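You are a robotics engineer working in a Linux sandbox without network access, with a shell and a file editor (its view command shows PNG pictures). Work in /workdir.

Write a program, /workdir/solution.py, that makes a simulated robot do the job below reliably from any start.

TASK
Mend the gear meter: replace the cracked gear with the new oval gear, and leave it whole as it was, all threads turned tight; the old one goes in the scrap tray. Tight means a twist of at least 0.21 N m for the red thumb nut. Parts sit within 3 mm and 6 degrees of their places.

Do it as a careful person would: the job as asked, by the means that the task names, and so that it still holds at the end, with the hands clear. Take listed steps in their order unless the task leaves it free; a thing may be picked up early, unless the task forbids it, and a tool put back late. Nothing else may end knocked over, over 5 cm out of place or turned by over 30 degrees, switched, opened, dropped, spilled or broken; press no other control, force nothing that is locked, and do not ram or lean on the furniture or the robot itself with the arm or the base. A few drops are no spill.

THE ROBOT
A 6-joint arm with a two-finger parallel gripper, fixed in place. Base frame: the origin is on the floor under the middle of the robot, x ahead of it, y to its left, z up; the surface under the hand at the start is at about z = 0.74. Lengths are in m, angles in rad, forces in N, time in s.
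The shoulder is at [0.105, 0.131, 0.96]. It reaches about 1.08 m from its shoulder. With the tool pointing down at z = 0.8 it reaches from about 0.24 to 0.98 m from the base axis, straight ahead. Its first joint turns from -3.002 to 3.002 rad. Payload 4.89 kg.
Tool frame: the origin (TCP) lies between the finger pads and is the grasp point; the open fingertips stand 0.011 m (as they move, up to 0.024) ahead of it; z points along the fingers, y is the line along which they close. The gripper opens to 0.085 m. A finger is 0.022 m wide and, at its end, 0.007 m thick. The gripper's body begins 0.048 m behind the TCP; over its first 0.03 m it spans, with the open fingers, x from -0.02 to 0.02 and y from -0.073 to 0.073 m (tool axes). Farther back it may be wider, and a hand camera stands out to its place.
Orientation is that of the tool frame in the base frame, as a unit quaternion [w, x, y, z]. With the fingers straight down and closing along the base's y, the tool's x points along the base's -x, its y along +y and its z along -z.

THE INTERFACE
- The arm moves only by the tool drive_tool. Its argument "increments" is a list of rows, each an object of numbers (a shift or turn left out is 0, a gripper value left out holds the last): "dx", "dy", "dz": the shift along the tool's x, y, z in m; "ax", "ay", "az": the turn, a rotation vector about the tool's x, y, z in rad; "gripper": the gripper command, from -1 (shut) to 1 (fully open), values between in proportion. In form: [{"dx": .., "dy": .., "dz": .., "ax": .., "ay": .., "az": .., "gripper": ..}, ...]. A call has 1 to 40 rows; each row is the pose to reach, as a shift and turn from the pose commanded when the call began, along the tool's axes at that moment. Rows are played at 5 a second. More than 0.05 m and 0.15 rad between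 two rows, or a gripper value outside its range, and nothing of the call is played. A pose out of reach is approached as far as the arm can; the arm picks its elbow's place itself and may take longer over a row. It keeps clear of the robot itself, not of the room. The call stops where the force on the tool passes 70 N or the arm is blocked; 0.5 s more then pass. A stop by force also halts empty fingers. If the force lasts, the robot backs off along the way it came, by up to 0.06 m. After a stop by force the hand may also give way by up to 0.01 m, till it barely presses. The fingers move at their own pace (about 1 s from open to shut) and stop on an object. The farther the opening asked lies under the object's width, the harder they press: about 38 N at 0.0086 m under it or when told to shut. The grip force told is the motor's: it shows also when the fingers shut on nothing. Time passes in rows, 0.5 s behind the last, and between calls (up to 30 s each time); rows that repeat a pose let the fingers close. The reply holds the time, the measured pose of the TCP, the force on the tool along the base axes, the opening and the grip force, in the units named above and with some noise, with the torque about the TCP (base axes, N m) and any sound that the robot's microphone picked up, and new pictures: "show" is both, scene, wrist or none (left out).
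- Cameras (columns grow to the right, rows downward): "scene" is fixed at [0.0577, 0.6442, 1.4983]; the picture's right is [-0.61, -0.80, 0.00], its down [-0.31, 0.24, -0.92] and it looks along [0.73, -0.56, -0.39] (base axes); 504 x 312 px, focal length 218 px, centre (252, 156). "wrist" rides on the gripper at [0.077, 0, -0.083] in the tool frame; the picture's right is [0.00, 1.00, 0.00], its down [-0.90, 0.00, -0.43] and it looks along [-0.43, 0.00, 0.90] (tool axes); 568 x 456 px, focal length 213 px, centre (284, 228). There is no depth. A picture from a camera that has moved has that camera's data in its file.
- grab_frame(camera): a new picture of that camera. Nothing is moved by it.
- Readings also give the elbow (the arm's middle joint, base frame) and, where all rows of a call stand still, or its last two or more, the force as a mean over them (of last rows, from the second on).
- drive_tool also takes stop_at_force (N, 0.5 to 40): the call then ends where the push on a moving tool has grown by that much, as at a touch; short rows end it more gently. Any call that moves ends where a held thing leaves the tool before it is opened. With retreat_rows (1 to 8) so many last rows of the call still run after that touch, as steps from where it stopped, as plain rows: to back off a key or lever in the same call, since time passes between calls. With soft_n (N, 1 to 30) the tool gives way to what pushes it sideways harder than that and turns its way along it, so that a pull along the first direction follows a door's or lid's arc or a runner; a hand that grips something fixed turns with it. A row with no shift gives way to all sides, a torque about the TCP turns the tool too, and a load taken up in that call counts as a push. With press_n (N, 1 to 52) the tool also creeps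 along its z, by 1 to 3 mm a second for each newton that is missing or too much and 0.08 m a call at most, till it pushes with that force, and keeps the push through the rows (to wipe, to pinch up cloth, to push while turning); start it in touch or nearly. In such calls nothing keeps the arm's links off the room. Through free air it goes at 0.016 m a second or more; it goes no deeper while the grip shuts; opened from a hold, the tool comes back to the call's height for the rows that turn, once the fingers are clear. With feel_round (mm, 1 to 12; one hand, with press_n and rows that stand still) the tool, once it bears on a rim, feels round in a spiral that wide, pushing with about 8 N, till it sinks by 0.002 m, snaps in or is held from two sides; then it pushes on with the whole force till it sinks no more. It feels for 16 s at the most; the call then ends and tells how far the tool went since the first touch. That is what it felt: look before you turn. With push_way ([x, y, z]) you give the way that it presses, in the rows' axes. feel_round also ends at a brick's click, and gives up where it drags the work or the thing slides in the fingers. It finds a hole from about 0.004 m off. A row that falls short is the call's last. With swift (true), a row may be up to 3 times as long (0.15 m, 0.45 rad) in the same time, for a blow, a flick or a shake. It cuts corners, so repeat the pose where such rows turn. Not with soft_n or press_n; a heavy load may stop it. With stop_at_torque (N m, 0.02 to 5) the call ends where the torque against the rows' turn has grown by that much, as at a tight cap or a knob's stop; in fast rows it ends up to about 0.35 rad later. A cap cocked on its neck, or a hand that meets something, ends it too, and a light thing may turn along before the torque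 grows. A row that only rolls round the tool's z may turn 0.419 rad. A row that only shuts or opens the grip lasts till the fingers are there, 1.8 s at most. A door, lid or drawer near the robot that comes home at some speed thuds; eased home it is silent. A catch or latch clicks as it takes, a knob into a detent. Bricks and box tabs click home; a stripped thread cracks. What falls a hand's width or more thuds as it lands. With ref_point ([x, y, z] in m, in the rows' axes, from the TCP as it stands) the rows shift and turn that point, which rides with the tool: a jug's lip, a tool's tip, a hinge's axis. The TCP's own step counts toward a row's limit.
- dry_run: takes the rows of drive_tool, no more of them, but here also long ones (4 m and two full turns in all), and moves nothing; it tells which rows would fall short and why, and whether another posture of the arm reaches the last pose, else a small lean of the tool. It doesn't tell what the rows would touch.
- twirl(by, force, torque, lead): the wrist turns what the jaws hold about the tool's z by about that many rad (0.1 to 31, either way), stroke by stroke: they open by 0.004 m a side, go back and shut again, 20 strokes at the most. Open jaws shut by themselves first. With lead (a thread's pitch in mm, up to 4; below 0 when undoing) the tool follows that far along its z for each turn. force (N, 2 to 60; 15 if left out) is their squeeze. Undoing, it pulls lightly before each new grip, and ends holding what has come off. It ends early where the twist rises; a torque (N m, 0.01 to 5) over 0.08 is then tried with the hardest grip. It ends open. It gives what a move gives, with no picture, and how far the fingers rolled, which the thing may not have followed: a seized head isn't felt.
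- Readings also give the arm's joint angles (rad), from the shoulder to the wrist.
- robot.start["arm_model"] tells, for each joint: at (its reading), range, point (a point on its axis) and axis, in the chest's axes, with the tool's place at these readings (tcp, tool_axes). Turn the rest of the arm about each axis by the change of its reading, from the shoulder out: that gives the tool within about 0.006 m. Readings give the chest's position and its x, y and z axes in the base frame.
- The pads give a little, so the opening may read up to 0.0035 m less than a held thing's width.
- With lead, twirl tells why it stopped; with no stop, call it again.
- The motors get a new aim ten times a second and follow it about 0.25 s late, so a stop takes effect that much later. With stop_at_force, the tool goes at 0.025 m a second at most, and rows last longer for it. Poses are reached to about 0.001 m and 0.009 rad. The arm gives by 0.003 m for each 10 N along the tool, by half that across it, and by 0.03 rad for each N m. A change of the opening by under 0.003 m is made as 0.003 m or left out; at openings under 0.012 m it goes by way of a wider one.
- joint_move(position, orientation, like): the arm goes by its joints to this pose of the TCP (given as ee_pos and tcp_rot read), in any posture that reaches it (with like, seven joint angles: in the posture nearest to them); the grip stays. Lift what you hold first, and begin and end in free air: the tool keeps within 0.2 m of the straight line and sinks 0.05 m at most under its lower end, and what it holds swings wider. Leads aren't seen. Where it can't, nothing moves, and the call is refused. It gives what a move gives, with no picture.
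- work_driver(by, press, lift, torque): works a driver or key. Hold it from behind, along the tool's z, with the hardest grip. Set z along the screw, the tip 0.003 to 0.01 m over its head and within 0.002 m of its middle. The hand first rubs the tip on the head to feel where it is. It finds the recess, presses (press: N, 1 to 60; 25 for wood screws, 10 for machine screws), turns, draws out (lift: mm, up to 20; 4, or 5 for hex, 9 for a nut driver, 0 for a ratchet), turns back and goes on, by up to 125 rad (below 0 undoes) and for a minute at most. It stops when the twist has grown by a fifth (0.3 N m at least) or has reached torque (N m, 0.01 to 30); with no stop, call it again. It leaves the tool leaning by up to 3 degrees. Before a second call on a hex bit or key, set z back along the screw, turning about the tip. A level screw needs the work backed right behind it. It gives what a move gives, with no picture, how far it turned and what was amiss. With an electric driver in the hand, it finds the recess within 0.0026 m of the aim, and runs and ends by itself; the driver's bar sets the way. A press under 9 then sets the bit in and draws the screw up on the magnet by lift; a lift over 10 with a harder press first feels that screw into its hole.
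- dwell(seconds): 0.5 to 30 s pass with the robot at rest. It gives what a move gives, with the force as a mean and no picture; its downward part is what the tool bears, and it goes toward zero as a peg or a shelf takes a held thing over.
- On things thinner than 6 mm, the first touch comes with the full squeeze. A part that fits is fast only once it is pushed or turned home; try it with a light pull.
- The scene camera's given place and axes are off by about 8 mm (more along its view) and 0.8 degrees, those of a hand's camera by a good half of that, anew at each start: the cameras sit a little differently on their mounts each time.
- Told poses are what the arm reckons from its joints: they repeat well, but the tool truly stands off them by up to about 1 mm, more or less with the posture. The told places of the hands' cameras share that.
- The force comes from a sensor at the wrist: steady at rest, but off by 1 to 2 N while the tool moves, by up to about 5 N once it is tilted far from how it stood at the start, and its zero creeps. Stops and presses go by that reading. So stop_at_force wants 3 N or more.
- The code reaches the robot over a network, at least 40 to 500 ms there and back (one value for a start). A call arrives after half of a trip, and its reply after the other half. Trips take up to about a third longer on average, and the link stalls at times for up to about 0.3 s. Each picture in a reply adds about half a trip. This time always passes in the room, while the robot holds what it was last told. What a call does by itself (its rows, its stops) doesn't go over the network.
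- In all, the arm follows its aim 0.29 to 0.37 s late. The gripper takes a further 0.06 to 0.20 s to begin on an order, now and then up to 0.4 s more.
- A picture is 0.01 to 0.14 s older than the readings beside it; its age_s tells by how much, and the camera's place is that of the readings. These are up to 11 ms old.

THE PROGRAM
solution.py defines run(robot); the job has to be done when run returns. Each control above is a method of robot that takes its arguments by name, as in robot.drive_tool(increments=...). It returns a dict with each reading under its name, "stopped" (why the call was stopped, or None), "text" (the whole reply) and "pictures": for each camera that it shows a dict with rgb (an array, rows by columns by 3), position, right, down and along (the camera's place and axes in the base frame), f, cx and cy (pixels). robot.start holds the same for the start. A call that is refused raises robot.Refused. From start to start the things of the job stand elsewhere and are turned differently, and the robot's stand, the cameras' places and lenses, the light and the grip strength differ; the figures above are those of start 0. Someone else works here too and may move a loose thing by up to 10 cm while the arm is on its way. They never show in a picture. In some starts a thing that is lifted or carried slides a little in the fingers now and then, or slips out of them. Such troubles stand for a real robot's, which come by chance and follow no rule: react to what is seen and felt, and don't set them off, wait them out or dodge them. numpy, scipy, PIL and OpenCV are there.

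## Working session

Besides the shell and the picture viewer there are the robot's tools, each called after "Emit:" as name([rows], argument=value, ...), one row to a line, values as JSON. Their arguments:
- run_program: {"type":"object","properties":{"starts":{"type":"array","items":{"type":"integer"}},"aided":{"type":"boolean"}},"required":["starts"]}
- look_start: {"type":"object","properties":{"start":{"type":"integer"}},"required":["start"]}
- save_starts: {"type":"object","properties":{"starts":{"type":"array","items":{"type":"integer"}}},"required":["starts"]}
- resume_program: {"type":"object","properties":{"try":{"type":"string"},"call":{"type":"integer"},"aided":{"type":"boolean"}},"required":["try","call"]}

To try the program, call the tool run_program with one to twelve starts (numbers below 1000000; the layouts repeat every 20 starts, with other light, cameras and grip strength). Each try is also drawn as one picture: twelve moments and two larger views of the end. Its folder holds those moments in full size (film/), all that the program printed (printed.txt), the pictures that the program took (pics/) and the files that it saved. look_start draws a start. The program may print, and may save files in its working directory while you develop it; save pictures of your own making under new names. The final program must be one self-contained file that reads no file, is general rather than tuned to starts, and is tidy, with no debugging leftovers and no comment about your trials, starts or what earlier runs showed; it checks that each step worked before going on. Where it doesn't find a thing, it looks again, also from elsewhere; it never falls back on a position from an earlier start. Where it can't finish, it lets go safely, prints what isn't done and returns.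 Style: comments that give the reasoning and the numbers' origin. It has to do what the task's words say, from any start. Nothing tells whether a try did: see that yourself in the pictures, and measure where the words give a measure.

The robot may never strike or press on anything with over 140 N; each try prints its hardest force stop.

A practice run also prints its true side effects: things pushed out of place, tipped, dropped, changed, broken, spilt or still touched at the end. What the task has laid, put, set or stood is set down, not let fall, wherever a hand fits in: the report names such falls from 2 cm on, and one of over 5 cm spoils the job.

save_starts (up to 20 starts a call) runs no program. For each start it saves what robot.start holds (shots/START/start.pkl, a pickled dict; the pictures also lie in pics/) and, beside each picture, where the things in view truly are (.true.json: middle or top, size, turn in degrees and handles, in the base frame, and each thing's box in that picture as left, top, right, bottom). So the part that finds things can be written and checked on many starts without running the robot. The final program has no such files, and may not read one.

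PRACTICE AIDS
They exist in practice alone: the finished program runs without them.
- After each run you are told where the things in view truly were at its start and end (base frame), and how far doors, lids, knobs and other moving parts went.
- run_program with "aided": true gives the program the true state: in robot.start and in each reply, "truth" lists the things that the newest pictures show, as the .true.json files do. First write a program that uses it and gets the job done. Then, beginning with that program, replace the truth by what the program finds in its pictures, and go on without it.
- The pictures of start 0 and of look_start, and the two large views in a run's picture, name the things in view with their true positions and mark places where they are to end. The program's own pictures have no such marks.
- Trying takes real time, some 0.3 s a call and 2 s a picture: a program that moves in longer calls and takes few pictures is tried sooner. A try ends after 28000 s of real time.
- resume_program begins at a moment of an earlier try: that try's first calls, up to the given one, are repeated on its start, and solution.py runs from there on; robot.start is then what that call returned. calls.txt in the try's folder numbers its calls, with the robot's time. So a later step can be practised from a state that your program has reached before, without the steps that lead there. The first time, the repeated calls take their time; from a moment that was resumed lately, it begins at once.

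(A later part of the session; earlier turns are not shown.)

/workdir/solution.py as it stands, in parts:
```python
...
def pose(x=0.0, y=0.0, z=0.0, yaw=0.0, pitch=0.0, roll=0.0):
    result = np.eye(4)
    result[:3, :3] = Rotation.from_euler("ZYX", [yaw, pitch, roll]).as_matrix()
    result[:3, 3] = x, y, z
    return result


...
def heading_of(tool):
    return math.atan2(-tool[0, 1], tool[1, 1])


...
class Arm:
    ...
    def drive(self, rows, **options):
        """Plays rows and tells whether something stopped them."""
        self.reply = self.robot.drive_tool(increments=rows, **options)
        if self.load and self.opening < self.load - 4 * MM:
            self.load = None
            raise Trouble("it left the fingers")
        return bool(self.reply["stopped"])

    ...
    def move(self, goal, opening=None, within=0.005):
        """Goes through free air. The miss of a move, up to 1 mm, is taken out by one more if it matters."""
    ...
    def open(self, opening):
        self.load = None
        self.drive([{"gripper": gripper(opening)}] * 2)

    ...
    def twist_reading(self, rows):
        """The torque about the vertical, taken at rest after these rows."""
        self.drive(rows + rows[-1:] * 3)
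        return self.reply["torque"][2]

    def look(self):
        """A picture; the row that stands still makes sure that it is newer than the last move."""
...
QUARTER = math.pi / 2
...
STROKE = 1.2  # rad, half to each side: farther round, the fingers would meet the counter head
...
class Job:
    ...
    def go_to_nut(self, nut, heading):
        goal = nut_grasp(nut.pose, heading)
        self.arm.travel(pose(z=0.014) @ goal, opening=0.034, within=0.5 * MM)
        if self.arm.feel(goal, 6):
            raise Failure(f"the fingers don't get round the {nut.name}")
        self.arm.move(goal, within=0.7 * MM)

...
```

View /workdir/runs/027_start709/film.png

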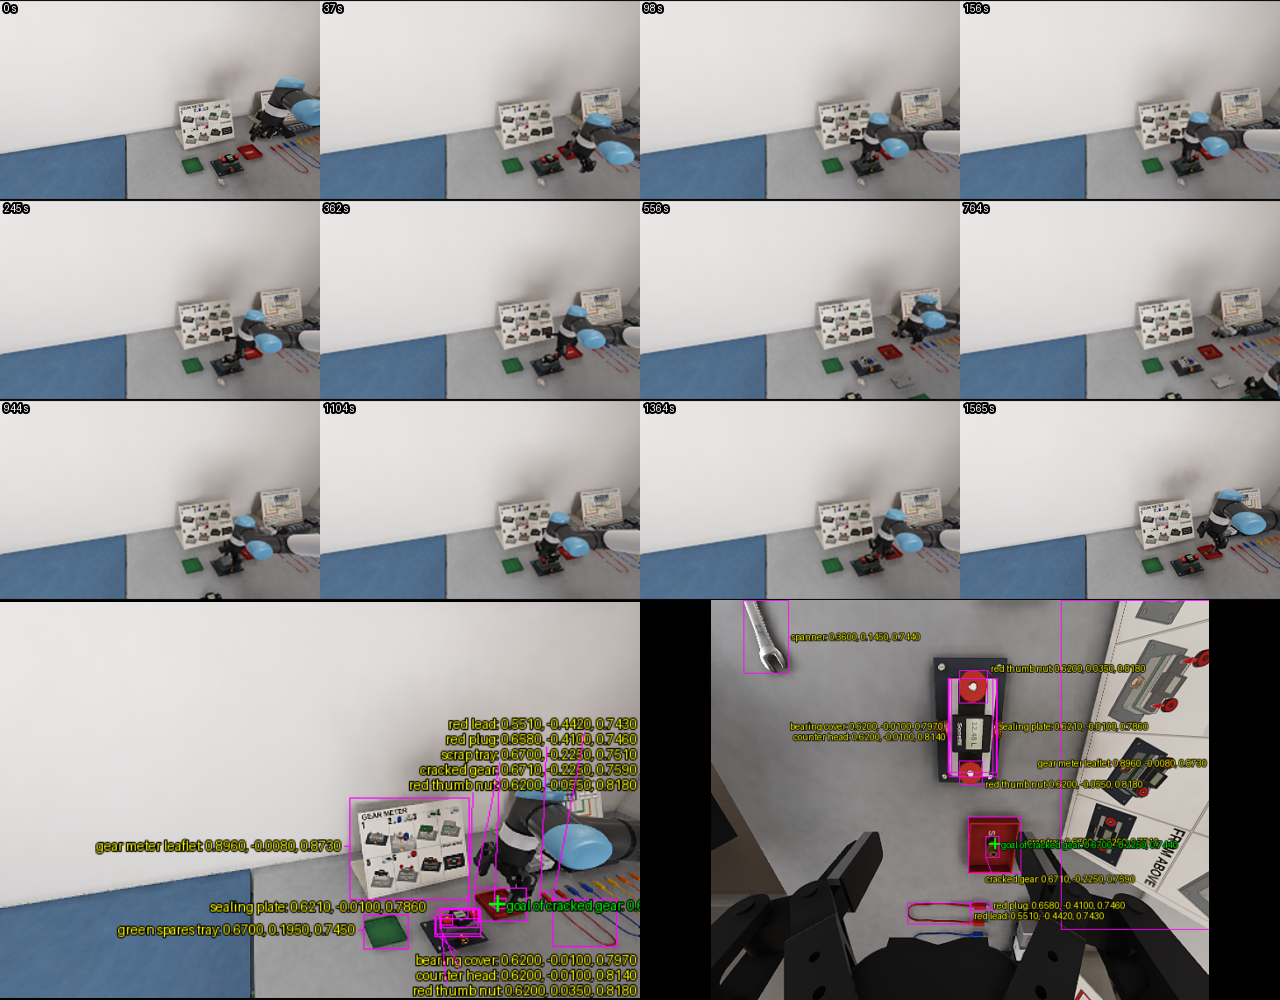

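Emit:
run_program(starts=[710,711,712,713,714,715,716,717,718,719])

```text
start 710: the program ran to its end; ended at 1215 s after 482 calls; force stops 0; side effects: none; picture: runs/028_start710/film.png
truly, at the start (base frame, m): oval gear middle [0.867, -0.179, 0.755], turned -145.0 degrees; sealing plate middle [0.77, -0.16, 0.786], turned -90.0 degrees; bearing cover middle [0.77, -0.16, 0.797], turned -90.0 degrees; counter head middle [0.77, -0.16, 0.814], turned -90.0 degrees; red thumb nut middle [0.77, -0.115, 0.818], turned -90.0 degrees; red thumb nut middle [0.77, -0.205, 0.818], turned -90.0 degrees; scrap tray top [0.774, -0.303, 0.744], turned 2.0 degrees; spanner middle [0.51, -0.005, 0.744], turned -87.0 degrees; green spares tray middle [0.82, 0.045, 0.745], turned -90.0 degrees
truly, at the end (base frame, m): sealing plate middle [0.77, -0.16, 0.786], turned -89.0 degrees; bearing cover middle [0.77, -0.16, 0.797], turned -90.0 degrees; counter head middle [0.77, -0.16, 0.814], turned -90.0 degrees; red thumb nut middle [0.77, -0.115, 0.818], turned -53.0 degrees; red thumb nut middle [0.77, -0.205, 0.818], turned -45.0 degrees; cracked gear middle [0.775, -0.303, 0.759], turned -178.0 degrees; scrap tray top [0.774, -0.303, 0.744], turned 2.0 degrees; scrap tray middle [0.774, -0.303, 0.751], turned 2.0 degrees; gear meter leaflet middle [1.031, -0.227, 0.873], turned -95.0 degrees; green spares tray middle [0.82, 0.045, 0.745], turned -90.0 degrees; spanner middle [0.51, -0.005, 0.744], turned -87.0 degrees; red plug middle [0.808, -0.56, 0.746], turned -90.0 degrees; red lead middle [0.702, -0.592, 0.743]
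done: find the meter
done: unscrew the left nut
done: unscrew the right nut
done: take off the counter head
done: take off the bearing cover
done: take off the sealing plate
done: put the cracked gear in the scrap tray
done: fit the new gear
done: put back the sealing plate
done: put back the bearing cover
counter head: it has been moved; looking again
done: put back the counter head
left nut: tightened to 0.34 N m
done: screw on the left nut
right nut: tightened to 0.37 N m
done: screw on the right nut

start 711: the program ran to its end; ended at 1260 s after 484 calls; force stops 0; side effects: none; picture: runs/028_start711/film.png
truly, at the start (base frame, m): oval gear middle [0.647, 0.009, 0.755], turned -54.0 degrees; sealing plate middle [0.77, -0.06, 0.786], turned -90.0 degrees; bearing cover middle [0.77, -0.06, 0.797], turned -90.0 degrees; counter head middle [0.77, -0.06, 0.814], turned -90.0 degrees; red thumb nut middle [0.77, -0.015, 0.818], turned -90.0 degrees; red thumb nut middle [0.77, -0.105, 0.818], turned -90.0 degrees; scrap tray top [0.82, -0.275, 0.744], turned -90.0 degrees
truly, at the end (base frame, m): sealing plate middle [0.77, -0.06, 0.786], turned -90.0 degrees; bearing cover middle [0.77, -0.06, 0.797], turned -90.0 degrees; counter head middle [0.77, -0.059, 0.814], turned -90.0 degrees; red thumb nut middle [0.77, -0.015, 0.818], turned -73.0 degrees; red thumb nut middle [0.77, -0.105, 0.818], turned -65.0 degrees; cracked gear middle [0.823, -0.275, 0.759], turned -90.0 degrees; scrap tray top [0.82, -0.275, 0.744], turned -90.0 degrees; scrap tray middle [0.82, -0.275, 0.751], turned -90.0 degrees; green spares tray middle [0.82, 0.145, 0.745], turned -90.0 degrees; gear meter leaflet middle [1.034, 0.074, 0.873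], turned -91.0 degrees; spanner middle [0.51, 0.095, 0.744], turned -87.0 degrees; red plug middle [0.808, -0.46, 0.746], turned -90.0 degrees; red lead middle [0.701, -0.492, 0.743]
done: find the meter
done: unscrew the left nut
done: unscrew the right nut
done: take off the counter head
done: take off the bearing cover
done: take off the sealing plate
done: put the cracked gear in the scrap tray
done: fit the new gear
done: put back the sealing plate
done: put back the bearing cover
done: put back the counter head
left nut: tightened to 0.30 N m
done: screw on the left nut
right nut: tightened to 0.43 N m
done: screw on the right nut

start 712: the program ran to its end; ended at 1180 s after 468 calls; force stops 0; side effects: none; picture: runs/028_start712/film.png
truly, at the start (base frame, m): oval gear middle [0.528, 0.056, 0.755], turned 128.0 degrees; sealing plate middle [0.67, 0.04, 0.786], turned -90.0 degrees; bearing cover middle [0.67, 0.04, 0.797], turned -90.0 degrees; counter head middle [0.67, 0.04, 0.814], turned -90.0 degrees; red thumb nut middle [0.67, 0.085, 0.818], turned -90.0 degrees; red thumb nut middle [0.67, -0.005, 0.818], turned -90.0 degrees; scrap tray top [0.72, -0.175, 0.744], turned -90.0 degrees; red lead middle [0.601, -0.392, 0.743]; blue lead middle [0.602, -0.513, 0.743]; red plug middle [0.708, -0.36, 0.746], turned -90.0 degrees; red plug middle [0.708, -0.424, 0.746], turned -90.0 degrees
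truly, at the end (base frame, m): sealing plate middle [0.67, 0.04, 0.786], turned -90.0 degrees; bearing cover middle [0.671, 0.04, 0.797], turned -90.0 degrees; counter head middle [0.67, 0.041, 0.814], turned -90.0 degrees; red thumb nut middle [0.67, 0.085, 0.818], turned -66.0 degrees; red thumb nut middle [0.67, -0.005, 0.818], turned -49.0 degrees; cracked gear middle [0.721, -0.175, 0.759], turned -91.0 degrees; scrap tray top [0.72, -0.175, 0.744], turned -90.0 degrees; scrap tray middle [0.72, -0.175, 0.751], turned -90.0 degrees; gear meter leaflet middle [0.907, 0.127, 0.873], turned -99.0 degrees; green spares tray middle [0.72, 0.245, 0.745], turned -90.0 degrees; spanner middle [0.41, 0.195, 0.744], turned -87.0 degrees; red plug middle [0.708, -0.36, 0.746], turned -90.0 degrees; red lead middle [0.601, -0.392, 0.743]
done: find the meter
done: unscrew the left nut
done: unscrew the right nut
done: take off the counter head
done: take off the bearing cover
done: take off the sealing plate
done: put the cracked gear in the scrap tray
done: fit the new gear
done: put back the sealing plate
done: put back the bearing cover
done: put back the counter head
left nut: tightened to 0.33 N m
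done: screw on the left nut
right nut: tightened to 0.38 N m
done: screw on the right nut

start 713: the program ran to its end; ended at 1154 s after 496 calls; force stops 0; side effects: none; picture: runs/028_start713/film.png
truly, at the start (base frame, m): oval gear middle [0.547, 0.017, 0.755], turned -13.0 degrees; sealing plate middle [0.72, -0.01, 0.786], turned -90.0 degrees; bearing cover middle [0.72, -0.01, 0.797], turned -90.0 degrees; counter head middle [0.72, -0.01, 0.814], turned -90.0 degrees; red thumb nut middle [0.72, 0.035, 0.818], turned -90.0 degrees; red thumb nut middle [0.72, -0.055, 0.818], turned -90.0 degrees; scrap tray top [0.77, -0.225, 0.744], turned -90.0 degrees; spanner middle [0.46, 0.145, 0.744], turned -87.0 degrees
truly, at the end (base frame, m): sealing plate middle [0.72, -0.009, 0.786], turned -90.0 degrees; bearing cover middle [0.72, -0.01, 0.797], turned -90.0 degrees; counter head middle [0.72, -0.01, 0.814], turned -90.0 degrees; red thumb nut middle [0.72, 0.035, 0.818], turned -49.0 degrees; red thumb nut middle [0.72, -0.055, 0.818], turned -40.0 degrees; cracked gear middle [0.77, -0.225, 0.759], turned -89.0 degrees; scrap tray top [0.77, -0.225, 0.744], turned -90.0 degrees; scrap tray middle [0.77, -0.225, 0.751], turned -90.0 degrees; gear meter leaflet middle [0.97, -0.018, 0.873], turned -88.0 degrees; green spares tray middle [0.77, 0.195, 0.745], turned -90.0 degrees; spanner middle [0.46, 0.145, 0.744], turned -87.0 degrees; red plug middle [0.758, -0.41, 0.746], turned -90.0 degrees; red lead middle [0.651, -0.442, 0.743]
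done: find the meter
done: unscrew the left nut
done: unscrew the right nut
done: take off the counter head
done: take off the bearing cover
done: take off the sealing plate
done: put the cracked gear in the scrap tray
done: fit the new gear
done: put back the sealing plate
done: put back the bearing cover
done: put back the counter head
left nut: tightened to 0.33 N m
done: screw on the left nut
right nut: tightened to 0.35 N m
done: screw on the right nut

start 714: the program ran to its end; ended at 1173 s after 494 calls; force stops 0; side effects: none; picture: runs/028_start714/film.png
truly, at the start (base frame, m): oval gear middle [0.525, 0.204, 0.755], turned -63.0 degrees; sealing plate middle [0.62, -0.06, 0.786], turned -90.0 degrees; bearing cover middle [0.62, -0.06, 0.797], turned -90.0 degrees; counter head middle [0.62, -0.06, 0.814], turned -90.0 degrees; red thumb nut middle [0.62, -0.015, 0.818], turned -90.0 degrees; red thumb nut middle [0.62, -0.105, 0.818], turned -90.0 degrees; scrap tray top [0.67, -0.275, 0.744], turned -90.0 degrees; green spares tray middle [0.565, 0.154, 0.745], turned -122.0 degrees; spanner middle [0.36, 0.095, 0.744], turned -87.0 degrees
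truly, at the end (base frame, m): sealing plate middle [0.62, -0.06, 0.786], turned -90.0 degrees; bearing cover middle [0.621, -0.059, 0.797], turned -90.0 degrees; counter head middle [0.621, -0.059, 0.814], turned -90.0 degrees; red thumb nut middle [0.62, -0.015, 0.818], turned -28.0 degrees; red thumb nut middle [0.62, -0.105, 0.818], turned -40.0 degrees; cracked gear middle [0.67, -0.275, 0.759], turned -91.0 degrees; scrap tray top [0.67, -0.275, 0.744], turned -90.0 degrees; scrap tray middle [0.67, -0.275, 0.751], turned -90.0 degrees; gear meter leaflet middle [0.847, 0.057, 0.873], turned -85.0 degrees; green spares tray middle [0.565, 0.154, 0.745], turned -122.0 degrees; spanner middle [0.36, 0.095, 0.744], turned -87.0 degrees; red plug middle [0.658, -0.46, 0.746], turned -90.0 degrees; red lead middle [0.551, -0.492, 0.743]
done: find the meter
done: unscrew the left nut
done: unscrew the right nut
done: take off the counter head
done: take off the bearing cover
done: take off the sealing plate
done: put the cracked gear in the scrap tray
done: fit the new gear
done: put back the sealing plate
done: put back the bearing cover
done: put back the counter head
left nut: tightened to 0.29 N m
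done: screw on the left nut
right nut: tightened to 0.36 N m
done: screw on the right nut

start 715: the program ran to its end; ended at 1290 s after 462 calls; force stops 0; side effects: none; picture: runs/028_start715/film.png
truly, at the start (base frame, m): oval gear middle [0.668, 0.017, 0.755], turned 73.0 degrees; sealing plate middle [0.77, 0.04, 0.786], turned -90.0 degrees; bearing cover middle [0.77, 0.04, 0.797], turned -90.0 degrees; counter head middle [0.77, 0.04, 0.814], turned -90.0 degrees; red thumb nut middle [0.77, -0.005, 0.818], turned -90.0 degrees; scrap tray top [0.82, -0.175, 0.744], turned -90.0 degrees; spanner middle [0.51, 0.195, 0.744], turned -87.0 degrees
truly, at the end (base frame, m): sealing plate middle [0.77, 0.04, 0.786], turned -90.0 degrees; bearing cover middle [0.771, 0.04, 0.797], turned -90.0 degrees; counter head middle [0.77, 0.04, 0.814], turned -90.0 degrees; red thumb nut middle [0.77, 0.085, 0.818], turned -45.0 degrees; red thumb nut middle [0.77, -0.005, 0.818], turned -38.0 degrees; cracked gear middle [0.82, -0.175, 0.759], turned -90.0 degrees; scrap tray top [0.82, -0.175, 0.744], turned -90.0 degrees; scrap tray middle [0.82, -0.175, 0.751], turned -90.0 degrees; gear meter leaflet middle [1.023, 0.07, 0.873], turned -92.0 degrees; green spares tray middle [0.82, 0.245, 0.745], turned -90.0 degrees; spanner middle [0.51, 0.195, 0.744], turned -87.0 degrees; red plug middle [0.808, -0.36, 0.746], turned -90.0 degrees; red lead middle [0.701, -0.392, 0.743]
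done: find the meter
done: unscrew the left nut
done: unscrew the right nut
done: take off the counter head
done: take off the bearing cover
done: take off the sealing plate
done: put the cracked gear in the scrap tray
done: fit the new gear
done: put back the sealing plate
done: put back the bearing cover
done: put back the counter head
left nut: tightened to 0.33 N m
done: screw on the left nut
right nut: tightened to 0.36 N m
done: screw on the right nut

start 716: the program ran to its end; ended at 1205 s after 522 calls; force stops 0; side effects: none; picture: runs/028_start716/film.png
truly, at the start (base frame, m): oval gear middle [-0.019, 0.66, 0.755], turned -64.0 degrees; sealing plate middle [0.06, 0.57, 0.786], turned 0.0 degrees; bearing cover middle [0.06, 0.57, 0.797], turned 0.0 degrees; counter head middle [0.06, 0.57, 0.814], turned 0.0 degrees; red thumb nut middle [0.015, 0.57, 0.818], turned 0.0 degrees; red thumb nut middle [0.105, 0.57, 0.818], turned 0.0 degrees; scrap tray top [0.275, 0.62, 0.744], turned 0.0 degrees; spanner middle [-0.095, 0.31, 0.744], turned 3.0 degrees; green spares tray middle [-0.145, 0.62, 0.745], turned 0.0 degrees
truly, at the end (base frame, m): sealing plate middle [0.06, 0.57, 0.786], turned 0.0 degrees; bearing cover middle [0.061, 0.57, 0.797], turned 0.0 degrees; counter head middle [0.06, 0.57, 0.814], turned 0.0 degrees; red thumb nut middle [0.015, 0.57, 0.818], turned 61.0 degrees; red thumb nut middle [0.105, 0.57, 0.818], turned 64.0 degrees; cracked gear middle [0.275, 0.62, 0.759], turned 0.0 degrees; scrap tray top [0.275, 0.62, 0.744], turned 0.0 degrees; scrap tray middle [0.275, 0.62, 0.751], turned 0.0 degrees; gear meter leaflet middle [0.14, 0.841, 0.873], turned -7.0 degrees; green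 spares tray middle [-0.145, 0.62, 0.745], turned 0.0 degrees; spanner middle [-0.095, 0.31, 0.744], turned 3.0 degrees; red plug middle [0.46, 0.608, 0.746], turned 0.0 degrees; red lead middle [0.492, 0.501, 0.743]
done: find the meter
done: unscrew the left nut
done: unscrew the right nut
done: take off the counter head
done: take off the bearing cover
done: take off the sealing plate
done: put the cracked gear in the scrap tray
done: fit the new gear
sealing plate: it left the fingers; looking again
done: put back the sealing plate
done: put back the bearing cover
done: put back the counter head
left nut: tightened to 0.30 N m
done: screw on the left nut
right nut: tightened to 0.41 N m
done: screw on the right nut

start 717: the program ran to its end; ended at 1285 s after 469 calls; force stops 0; side effects: none; picture: runs/028_start717/film.png
truly, at the start (base frame, m): oval gear middle [0.188, 0.833, 0.755], turned -34.0 degrees; sealing plate middle [0.375, 0.573, 0.786], turned -45.0 degrees; bearing cover middle [0.375, 0.573, 0.797], turned -45.0 degrees; counter head middle [0.375, 0.573, 0.814], turned -45.0 degrees; red thumb nut middle [0.343, 0.605, 0.818], turned -45.0 degrees; red thumb nut middle [0.407, 0.541, 0.818], turned -45.0 degrees; scrap tray top [0.562, 0.456, 0.744], turned -45.0 degrees; spanner middle [0.081, 0.498, 0.744], turned -42.0 degrees; green spares tray middle [0.265, 0.753, 0.745], turned -45.0 degrees
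truly, at the end (base frame, m): sealing plate middle [0.375, 0.573, 0.786], turned -45.0 degrees; bearing cover middle [0.375, 0.573, 0.797], turned -45.0 degrees; counter head middle [0.375, 0.573, 0.814], turned -45.0 degrees; red thumb nut middle [0.343, 0.605, 0.818], turned -11.0 degrees; red thumb nut middle [0.407, 0.541, 0.818], turned -1.0 degrees; cracked gear middle [0.562, 0.457, 0.759], turned -46.0 degrees; scrap tray top [0.562, 0.456, 0.744], turned -45.0 degrees; scrap tray middle [0.562, 0.456, 0.751], turned -45.0 degrees; gear meter leaflet middle [0.614, 0.708, 0.873], turned -42.0 degrees; green spares tray middle [0.265, 0.753, 0.745], turned -45.0 degrees; spanner middle [0.081, 0.498, 0.744], turned -42.0 degrees; red plug middle [0.684, 0.317, 0.746], turned -45.0 degrees; red lead middle [0.632, 0.218, 0.743]
done: find the meter
done: unscrew the left nut
done: unscrew the right nut
done: take off the counter head
done: take off the bearing cover
done: take off the sealing plate
done: put the cracked gear in the scrap tray
done: fit the new gear
done: put back the sealing plate
bearing cover: it has been moved; looking again
done: put back the bearing cover
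done: put back the counter head
left nut: tightened to 0.29 N m
done: screw on the left nut
right nut: tightened to 0.33 N m
done: screw on the right nut

start 718: the program ran to its end; ended at 1208 s after 505 calls; force stops 0; side effects: none; picture: runs/028_start718/film.png
truly, at the start (base frame, m): oval gear middle [0.569, 0.04, 0.755], turned 106.0 degrees; sealing plate middle [0.67, -0.06, 0.786], turned -90.0 degrees; bearing cover middle [0.67, -0.06, 0.797], turned -90.0 degrees; counter head middle [0.67, -0.06, 0.814], turned -90.0 degrees; red thumb nut middle [0.67, -0.015, 0.818], turned -90.0 degrees; red thumb nut middle [0.67, -0.105, 0.818], turned -90.0 degrees; scrap tray top [0.72, -0.275, 0.744], turned -90.0 degrees; spanner middle [0.41, 0.095, 0.744], turned -87.0 degrees; green spares tray middle [0.72, 0.145, 0.745], turned -90.0 degrees
truly, at the end (base frame, m): sealing plate middle [0.671, -0.06, 0.786], turned -90.0 degrees; bearing cover middle [0.671, -0.06, 0.797], turned -90.0 degrees; counter head middle [0.671, -0.06, 0.814], turned -90.0 degrees; red thumb nut middle [0.67, -0.015, 0.818], turned -57.0 degrees; red thumb nut middle [0.67, -0.105, 0.818], turned -57.0 degrees; cracked gear middle [0.72, -0.275, 0.759], turned -90.0 degrees; scrap tray top [0.72, -0.275, 0.744], turned -90.0 degrees; scrap tray middle [0.72, -0.275, 0.751], turned -90.0 degrees; gear meter leaflet middle [0.952, -0.057, 0.873], turned -86.0 degrees; green spares tray middle [0.72, 0.145, 0.745], turned -90.0 degrees; spanner middle [0.41, 0.095, 0.744], turned -87.0 degrees; red plug middle [0.708, -0.46, 0.746], turned -90.0 degrees; red lead middle [0.601, -0.492, 0.743]
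done: find the meter
done: unscrew the left nut
done: unscrew the right nut
counter head: it left the fingers; looking again
done: take off the counter head
done: take off the bearing cover
done: take off the sealing plate
done: put the cracked gear in the scrap tray
done: fit the new gear
sealing plate: it has been moved; looking again
done: put back the sealing plate
done: put back the bearing cover
done: put back the counter head
left nut: tightened to 0.34 N m
done: screw on the left nut
right nut: tightened to 0.38 N m
done: screw on the right nut

start 719: the program ran to its end; ended at 1265 s after 497 calls; force stops 0; side effects: none; picture: runs/028_start719/film.png
truly, at the start (base frame, m): oval gear middle [0.754, 0.015, 0.755], turned -167.0 degrees; sealing plate middle [0.67, -0.06, 0.786], turned -90.0 degrees; bearing cover middle [0.67, -0.06, 0.797], turned -90.0 degrees; counter head middle [0.67, -0.06, 0.814], turned -90.0 degrees; red thumb nut middle [0.67, -0.015, 0.818], turned -90.0 degrees; red thumb nut middle [0.67, -0.105, 0.818], turned -90.0 degrees; scrap tray top [0.72, -0.275, 0.744], turned -90.0 degrees; spanner middle [0.41, 0.095, 0.744], turned -87.0 degrees; green spares tray middle [0.72, 0.145, 0.745], turned -90.0 degrees
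truly, at the end (base frame, m): sealing plate middle [0.67, -0.06, 0.786], turned -90.0 degrees; bearing cover middle [0.67, -0.06, 0.797], turned -90.0 degrees; counter head middle [0.67, -0.06, 0.814], turned -90.0 degrees; red thumb nut middle [0.67, -0.015, 0.818], turned -86.0 degrees; red thumb nut middle [0.67, -0.105, 0.818], turned -76.0 degrees; cracked gear middle [0.72, -0.274, 0.759], turned -90.0 degrees; scrap tray top [0.72, -0.275, 0.744], turned -90.0 degrees; scrap tray middle [0.72, -0.275, 0.751], turned -90.0 degrees; green spares tray middle [0.72, 0.145, 0.745], turned -90.0 degrees; gear meter leaflet middle [0.934, 0.07, 0.873], turned -100.0 degrees; spanner middle [0.41, 0.095, 0.744], turned -87.0 degrees; red plug middle [0.708, -0.46, 0.746], turned -90.0 degrees; red lead middle [0.601, -0.492, 0.743]
done: find the meter
done: unscrew the left nut
done: unscrew the right nut
done: take off the counter head
done: take off the bearing cover
done: take off the sealing plate
done: put the cracked gear in the scrap tray
done: fit the new gear
done: put back the sealing plate
done: put back the bearing cover
done: put back the counter head
left nut: tightened to 0.28 N m
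done: screw on the left nut
right nut: tightened to 0.34 N m
done: screw on the right nut
```

```bash
cd /workdir && tail -3 runs/028_start714/calls.txt | cut -c1-200; tail -2 runs/027_start709/calls.txt | cut -c1-200; cp dev/final_v1.py solution.py && cat >> solution.py <<'E'


def run(robot):
    job = Job(robot); arm = job.arm
    arm.look()
    things = arm.reply["truth"]
    plate = next(t for t in things if "cover" in str(t))
    print(plate)
    m = plate["middle"]
    arm.frame = pose(m[0], m[1], 0.74, -QUARTER)
    def nuts():
        return [{k: v for k, v in t.items() if k in ("middle",) or "turn" in k} for t in arm.reply["truth"] if "thumb" in str(t)]
    print(nuts())
    ms = [t["middle"] for t in arm.reply["truth"] if "thumb" in str(t)]
    if len(ms) == 2:
        m = np.mean(ms, axis=0); arm.frame = pose(m[0], m[1], 0.74, -QUARTER)
    for nut in job.nuts:
        print(nut.name)
        job.go_to_nut(nut, STROKE / 2)
        zero = np.mean([arm.twist_reading([{}]) for _ in range(4)])
        arm.drive([{"gripper": -1}] * 2)
        for i in range(14):
            value = arm.twist_reading([{"az": 0.03}]) - zero
            arm.drive([{}], show="both")
            print(i, round(value, 3), round(math.degrees(heading_of(arm.tool)), 1), nuts())
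        arm.open(0.034)
        arm.move(arm.tool @ pose(z=-0.05))
E
```

```text
492 1170.5 s drive_tool
493 1171.4 s drive_tool
494 1173.1 s drive_tool
604 1562.7 s drive_tool
605 1564.8 s drive_tool
```

Emit:
resume_program(try="028_start714", call=494, aided=true)

```text
start 714: the program crashed; ended at 1174 s after 1 calls; force stops 0; side effects: none; picture: runs/029_start714/film.png
truly, at the start (base frame, m): oval gear middle [0.525, 0.204, 0.755], turned -63.0 degrees; sealing plate middle [0.62, -0.06, 0.786], turned -90.0 degrees; bearing cover middle [0.62, -0.06, 0.797], turned -90.0 degrees; counter head middle [0.62, -0.06, 0.814], turned -90.0 degrees; red thumb nut middle [0.62, -0.015, 0.818], turned -90.0 degrees; red thumb nut middle [0.62, -0.105, 0.818], turned -90.0 degrees; scrap tray top [0.67, -0.275, 0.744], turned -90.0 degrees; green spares tray middle [0.565, 0.154, 0.745], turned -122.0 degrees; spanner middle [0.36, 0.095, 0.744], turned -87.0 degrees
truly, at the end (base frame, m): sealing plate middle [0.62, -0.06, 0.786], turned -90.0 degrees; bearing cover middle [0.621, -0.059, 0.797], turned -90.0 degrees; counter head middle [0.621, -0.059, 0.814], turned -90.0 degrees; red thumb nut middle [0.62, -0.015, 0.818], turned -28.0 degrees; red thumb nut middle [0.62, -0.105, 0.818], turned -40.0 degrees; cracked gear middle [0.67, -0.275, 0.759], turned -91.0 degrees; scrap tray top [0.67, -0.275, 0.744], turned -90.0 degrees; scrap tray middle [0.67, -0.275, 0.751], turned -90.0 degrees; gear meter leaflet middle [0.847, 0.057, 0.873], turned -85.0 degrees; green spares tray middle [0.565, 0.154, 0.745], turned -122.0 degrees; spanner middle [0.36, 0.095, 0.744], turned -87.0 degrees; red plug middle [0.658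, -0.46, 0.746], turned -90.0 degrees; red lead middle [0.551, -0.492, 0.743]
{'name': 'bearing cover', 'centre': [0.621, -0.059, 0.797], 'size': [0.11, 0.052, 0.014], 'yaw': -90.0, 'tilt': 0, 'foot_top_z': [0.79, 0.804]}
Traceback (most recent call last):
  File "solution.py", line 1478, in run
    m = plate["middle"]
        ~~~~~^^^^^^^^^^
KeyError: 'middle'
```

```bash
cd /workdir && sed -i 's/plate\["middle"\]/plate["centre"]/; s/if k in ("middle",) or "turn" in k/if k in ("centre", "yaw")/; s/t\["middle"\] for t/t["centre"] for t/' solution.py && diff dev/final_v1.py solution.py; cp solution.py dev/probe_twist.py
```

```text
1469a1470,1496
> 
> 
> def run(robot):
>     job = Job(robot); arm = job.arm
>     arm.look()
>     things = arm.reply["truth"]
>     plate = next(t for t in things if "cover" in str(t))
>     print(plate)
>     m = plate["centre"]
>     arm.frame = pose(m[0], m[1], 0.74, -QUARTER)
>     def nuts():
>         return [{k: v for k, v in t.items() if k in ("centre", "yaw")} for t in arm.reply["truth"] if "thumb" in str(t)]
>     print(nuts())
>     ms = [t["centre"] for t in arm.reply["truth"] if "thumb" in str(t)]
>     if len(ms) == 2:
>         m = np.mean(ms, axis=0); arm.frame = pose(m[0], m[1], 0.74, -QUARTER)
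>     for nut in job.nuts:
>         print(nut.name)
>         job.go_to_nut(nut, STROKE / 2)
>         zero = np.mean([arm.twist_reading([{}]) for _ in range(4)])
>         arm.drive([{"gripper": -1}] * 2)
>         for i in range(14):
>             value = arm.twist_reading([{"az": 0.03}]) - zero
>             arm.drive([{}], show="both")
>             print(i, round(value, 3), round(math.degrees(heading_of(arm.tool)), 1), nuts())
>         arm.open(0.034)
>         arm.move(arm.tool @ pose(z=-0.05))
```

Emit:
resume_program(try="028_start714", call=494, aided=true)

```text
start 714: the program ran to its end; ended at 1285 s after 84 calls; force stops 0; side effects: none; picture: runs/030_start714/film.png
truly, at the start (base frame, m): oval gear middle [0.525, 0.204, 0.755], turned -63.0 degrees; sealing plate middle [0.62, -0.06, 0.786], turned -90.0 degrees; bearing cover middle [0.62, -0.06, 0.797], turned -90.0 degrees; counter head middle [0.62, -0.06, 0.814], turned -90.0 degrees; red thumb nut middle [0.62, -0.015, 0.818], turned -90.0 degrees; red thumb nut middle [0.62, -0.105, 0.818], turned -90.0 degrees; scrap tray top [0.67, -0.275, 0.744], turned -90.0 degrees; green spares tray middle [0.565, 0.154, 0.745], turned -122.0 degrees; spanner middle [0.36, 0.095, 0.744], turned -87.0 degrees
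truly, at the end (base frame, m): sealing plate middle [0.62, -0.06, 0.786], turned -90.0 degrees; bearing cover middle [0.621, -0.059, 0.797], turned -90.0 degrees; counter head middle [0.621, -0.059, 0.814], turned -90.0 degrees; red thumb nut middle [0.62, -0.015, 0.818], turned -30.0 degrees; red thumb nut middle [0.62, -0.105, 0.818], turned -44.0 degrees; cracked gear middle [0.67, -0.275, 0.759], turned -91.0 degrees; scrap tray top [0.67, -0.275, 0.744], turned -90.0 degrees; scrap tray middle [0.67, -0.275, 0.751], turned -90.0 degrees; gear meter leaflet middle [0.847, 0.057, 0.873], turned -85.0 degrees; green spares tray middle [0.565, 0.154, 0.745], turned -122.0 degrees; spanner middle [0.36, 0.095, 0.744], turned -87.0 degrees; red plug middle [0.658, -0.46, 0.746], turned -90.0 degrees; red lead middle [0.551, -0.492, 0.743]
 'yaw': -40.0}]
6 0.018 22.3 [{'centre': [0.62, -0.015, 0.818], 'yaw': -28.0}, {'centre': [0.62, -0.105, 0.818], 'yaw': -40.0}]
7 -0.002 20.5 [{'centre': [0.62, -0.015, 0.818], 'yaw': -28.0}, {'centre': [0.62, -0.105, 0.818], 'yaw': -40.0}]
8 -0.032 18.8 [{'centre': [0.62, -0.015, 0.818], 'yaw': -28.0}, {'centre': [0.62, -0.105, 0.818], 'yaw': -40.0}]
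9 0.188 17.1 [{'centre': [0.62, -0.015, 0.818], 'yaw': -28.0}, {'centre': [0.62, -0.105, 0.818], 'yaw': -40.0}]
10 0.198 15.5 [{'centre': [0.62, -0.015, 0.818], 'yaw': -28.0}, {'centre': [0.62, -0.105, 0.818], 'yaw': -40.0}]
11 0.268 13.8 [{'centre': [0.62, -0.015, 0.818], 'yaw': -29.0}, {'centre': [0.62, -0.105, 0.818], 'yaw': -40.0}]
12 0.378 12.1 [{'centre': [0.62, -0.015, 0.818], 'yaw': -29.0}, {'centre': [0.62, -0.105, 0.818], 'yaw': -40.0}]
13 0.348 10.6 [{'centre': [0.62, -0.015, 0.818], 'yaw': -30.0}, {'centre': [0.62, -0.105, 0.818], 'yaw': -40.0}]
right nut
0 0.243 32.9 [{'centre': [0.62, -0.015, 0.818], 'yaw': -30.0}, {'centre': [0.62, -0.105, 0.818], 'yaw': -40.0}]
1 0.372 31.4 [{'centre': [0.62, -0.015, 0.818], 'yaw': -30.0}, {'centre': [0.62, -0.105, 0.818], 'yaw': -41.0}]
2 0.392 29.8 [{'centre': [0.62, -0.015, 0.818], 'yaw': -30.0}, {'centre': [0.62, -0.105, 0.818], 'yaw': -41.0}]
3 0.413 28.2 [{'centre': [0.62, -0.015, 0.818], 'yaw': -30.0}, {'centre': [0.62, -0.105, 0.818], 'yaw': -42.0}]
4 0.332 26.2 [{'centre': [0.62, -0.015, 0.818], 'yaw': -30.0}, {'centre': [0.62, -0.105, 0.818], 'yaw': -42.0}]
5 0.272 24.5 [{'centre': [0.62, -0.015, 0.818], 'yaw': -30.0}, {'centre': [0.62, -0.105, 0.818], 'yaw': -43.0}]
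6 0.272 22.8 [{'centre': [0.62, -0.015, 0.818], 'yaw': -30.0}, {'centre': [0.62, -0.105, 0.818], 'yaw': -43.0}]
7 0.302 21.1 [{'centre': [0.62, -0.015, 0.818], 'yaw': -30.0}, {'centre': [0.62, -0.105, 0.818], 'yaw': -43.0}]
8 0.202 19.3 [{'centre': [0.62, -0.015, 0.818], 'yaw': -30.0}, {'centre': [0.62, -0.105, 0.818], 'yaw': -44.0}]
9 0.222 17.5 [{'centre': [0.62, -0.015, 0.818], 'yaw': -30.0}, {'centre': [0.62, -0.105, 0.818], 'yaw': -44.0}]
10 0.222 15.6 [{'centre': [0.62, -0.015, 0.818], 'yaw': -30.0}, {'centre': [0.62, -0.105, 0.818], 'yaw': -44.0}]
11 0.222 14.1 [{'centre': [0.62, -0.015, 0.818], 'yaw': -30.0}, {'centre': [0.62, -0.105, 0.818], 'yaw': -44.0}]
12 0.192 12.1 [{'centre': [0.62, -0.015, 0.818], 'yaw': -30.0}, {'centre': [0.62, -0.105, 0.818], 'yaw': -44.0}]
13 0.143 10.6 [{'centre': [0.62, -0.015, 0.818], 'yaw': -30.0}, {'centre': [0.62, -0.105, 0.818], 'yaw': -44.0}]
```

```bash
cd /workdir && cp dev/final_v1.py solution.py && cmp solution.py runs/028_start719/solution.py && echo "restored = tested version"; sed "s/\[{'centre': [^]]*\], 'yaw': \([-0-9.]*\)}, {'centre': [^]]*\], 'yaw': \([-0-9.]*\)}\]/\1 \2/" runs/030_start714/printed.txt | cut -c1-120
```

```text
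restored = tested version
{'name': 'bearing cover', 'centre': [0.621, -0.059, 0.797], 'size': [0.11, 0.052, 0.014], 'yaw': -90.0, 'tilt': 0, 'foot
-28.0 -40.0
left nut
0 0.288 32.5 [{'centre': [0.62, -0.015, 0.818], 'yaw': -28.0}]
1 0.258 30.8 [{'centre': [0.62, -0.015, 0.818], 'yaw': -28.0}]
2 0.228 29.3 [{'centre': [0.62, -0.015, 0.818], 'yaw': -28.0}]
3 0.068 27.3 [{'centre': [0.62, -0.015, 0.818], 'yaw': -28.0}]
4 0.068 25.8 [{'centre': [0.62, -0.015, 0.818], 'yaw': -28.0}]
5 0.068 23.9 -28.0 -40.0
6 0.018 22.3 -28.0 -40.0
7 -0.002 20.5 -28.0 -40.0
8 -0.032 18.8 -28.0 -40.0
9 0.188 17.1 -28.0 -40.0
10 0.198 15.5 -28.0 -40.0
11 0.268 13.8 -29.0 -40.0
12 0.378 12.1 -29.0 -40.0
13 0.348 10.6 -30.0 -40.0
right nut
0 0.243 32.9 -30.0 -40.0
1 0.372 31.4 -30.0 -41.0
2 0.392 29.8 -30.0 -41.0
3 0.413 28.2 -30.0 -42.0
4 0.332 26.2 -30.0 -42.0
5 0.272 24.5 -30.0 -43.0
6 0.272 22.8 -30.0 -43.0
7 0.302 21.1 -30.0 -43.0
8 0.202 19.3 -30.0 -44.0
9 0.222 17.5 -30.0 -44.0
10 0.222 15.6 -30.0 -44.0
11 0.222 14.1 -30.0 -44.0
12 0.192 12.1 -30.0 -44.0
13 0.143 10.6 -30.0 -44.0
```

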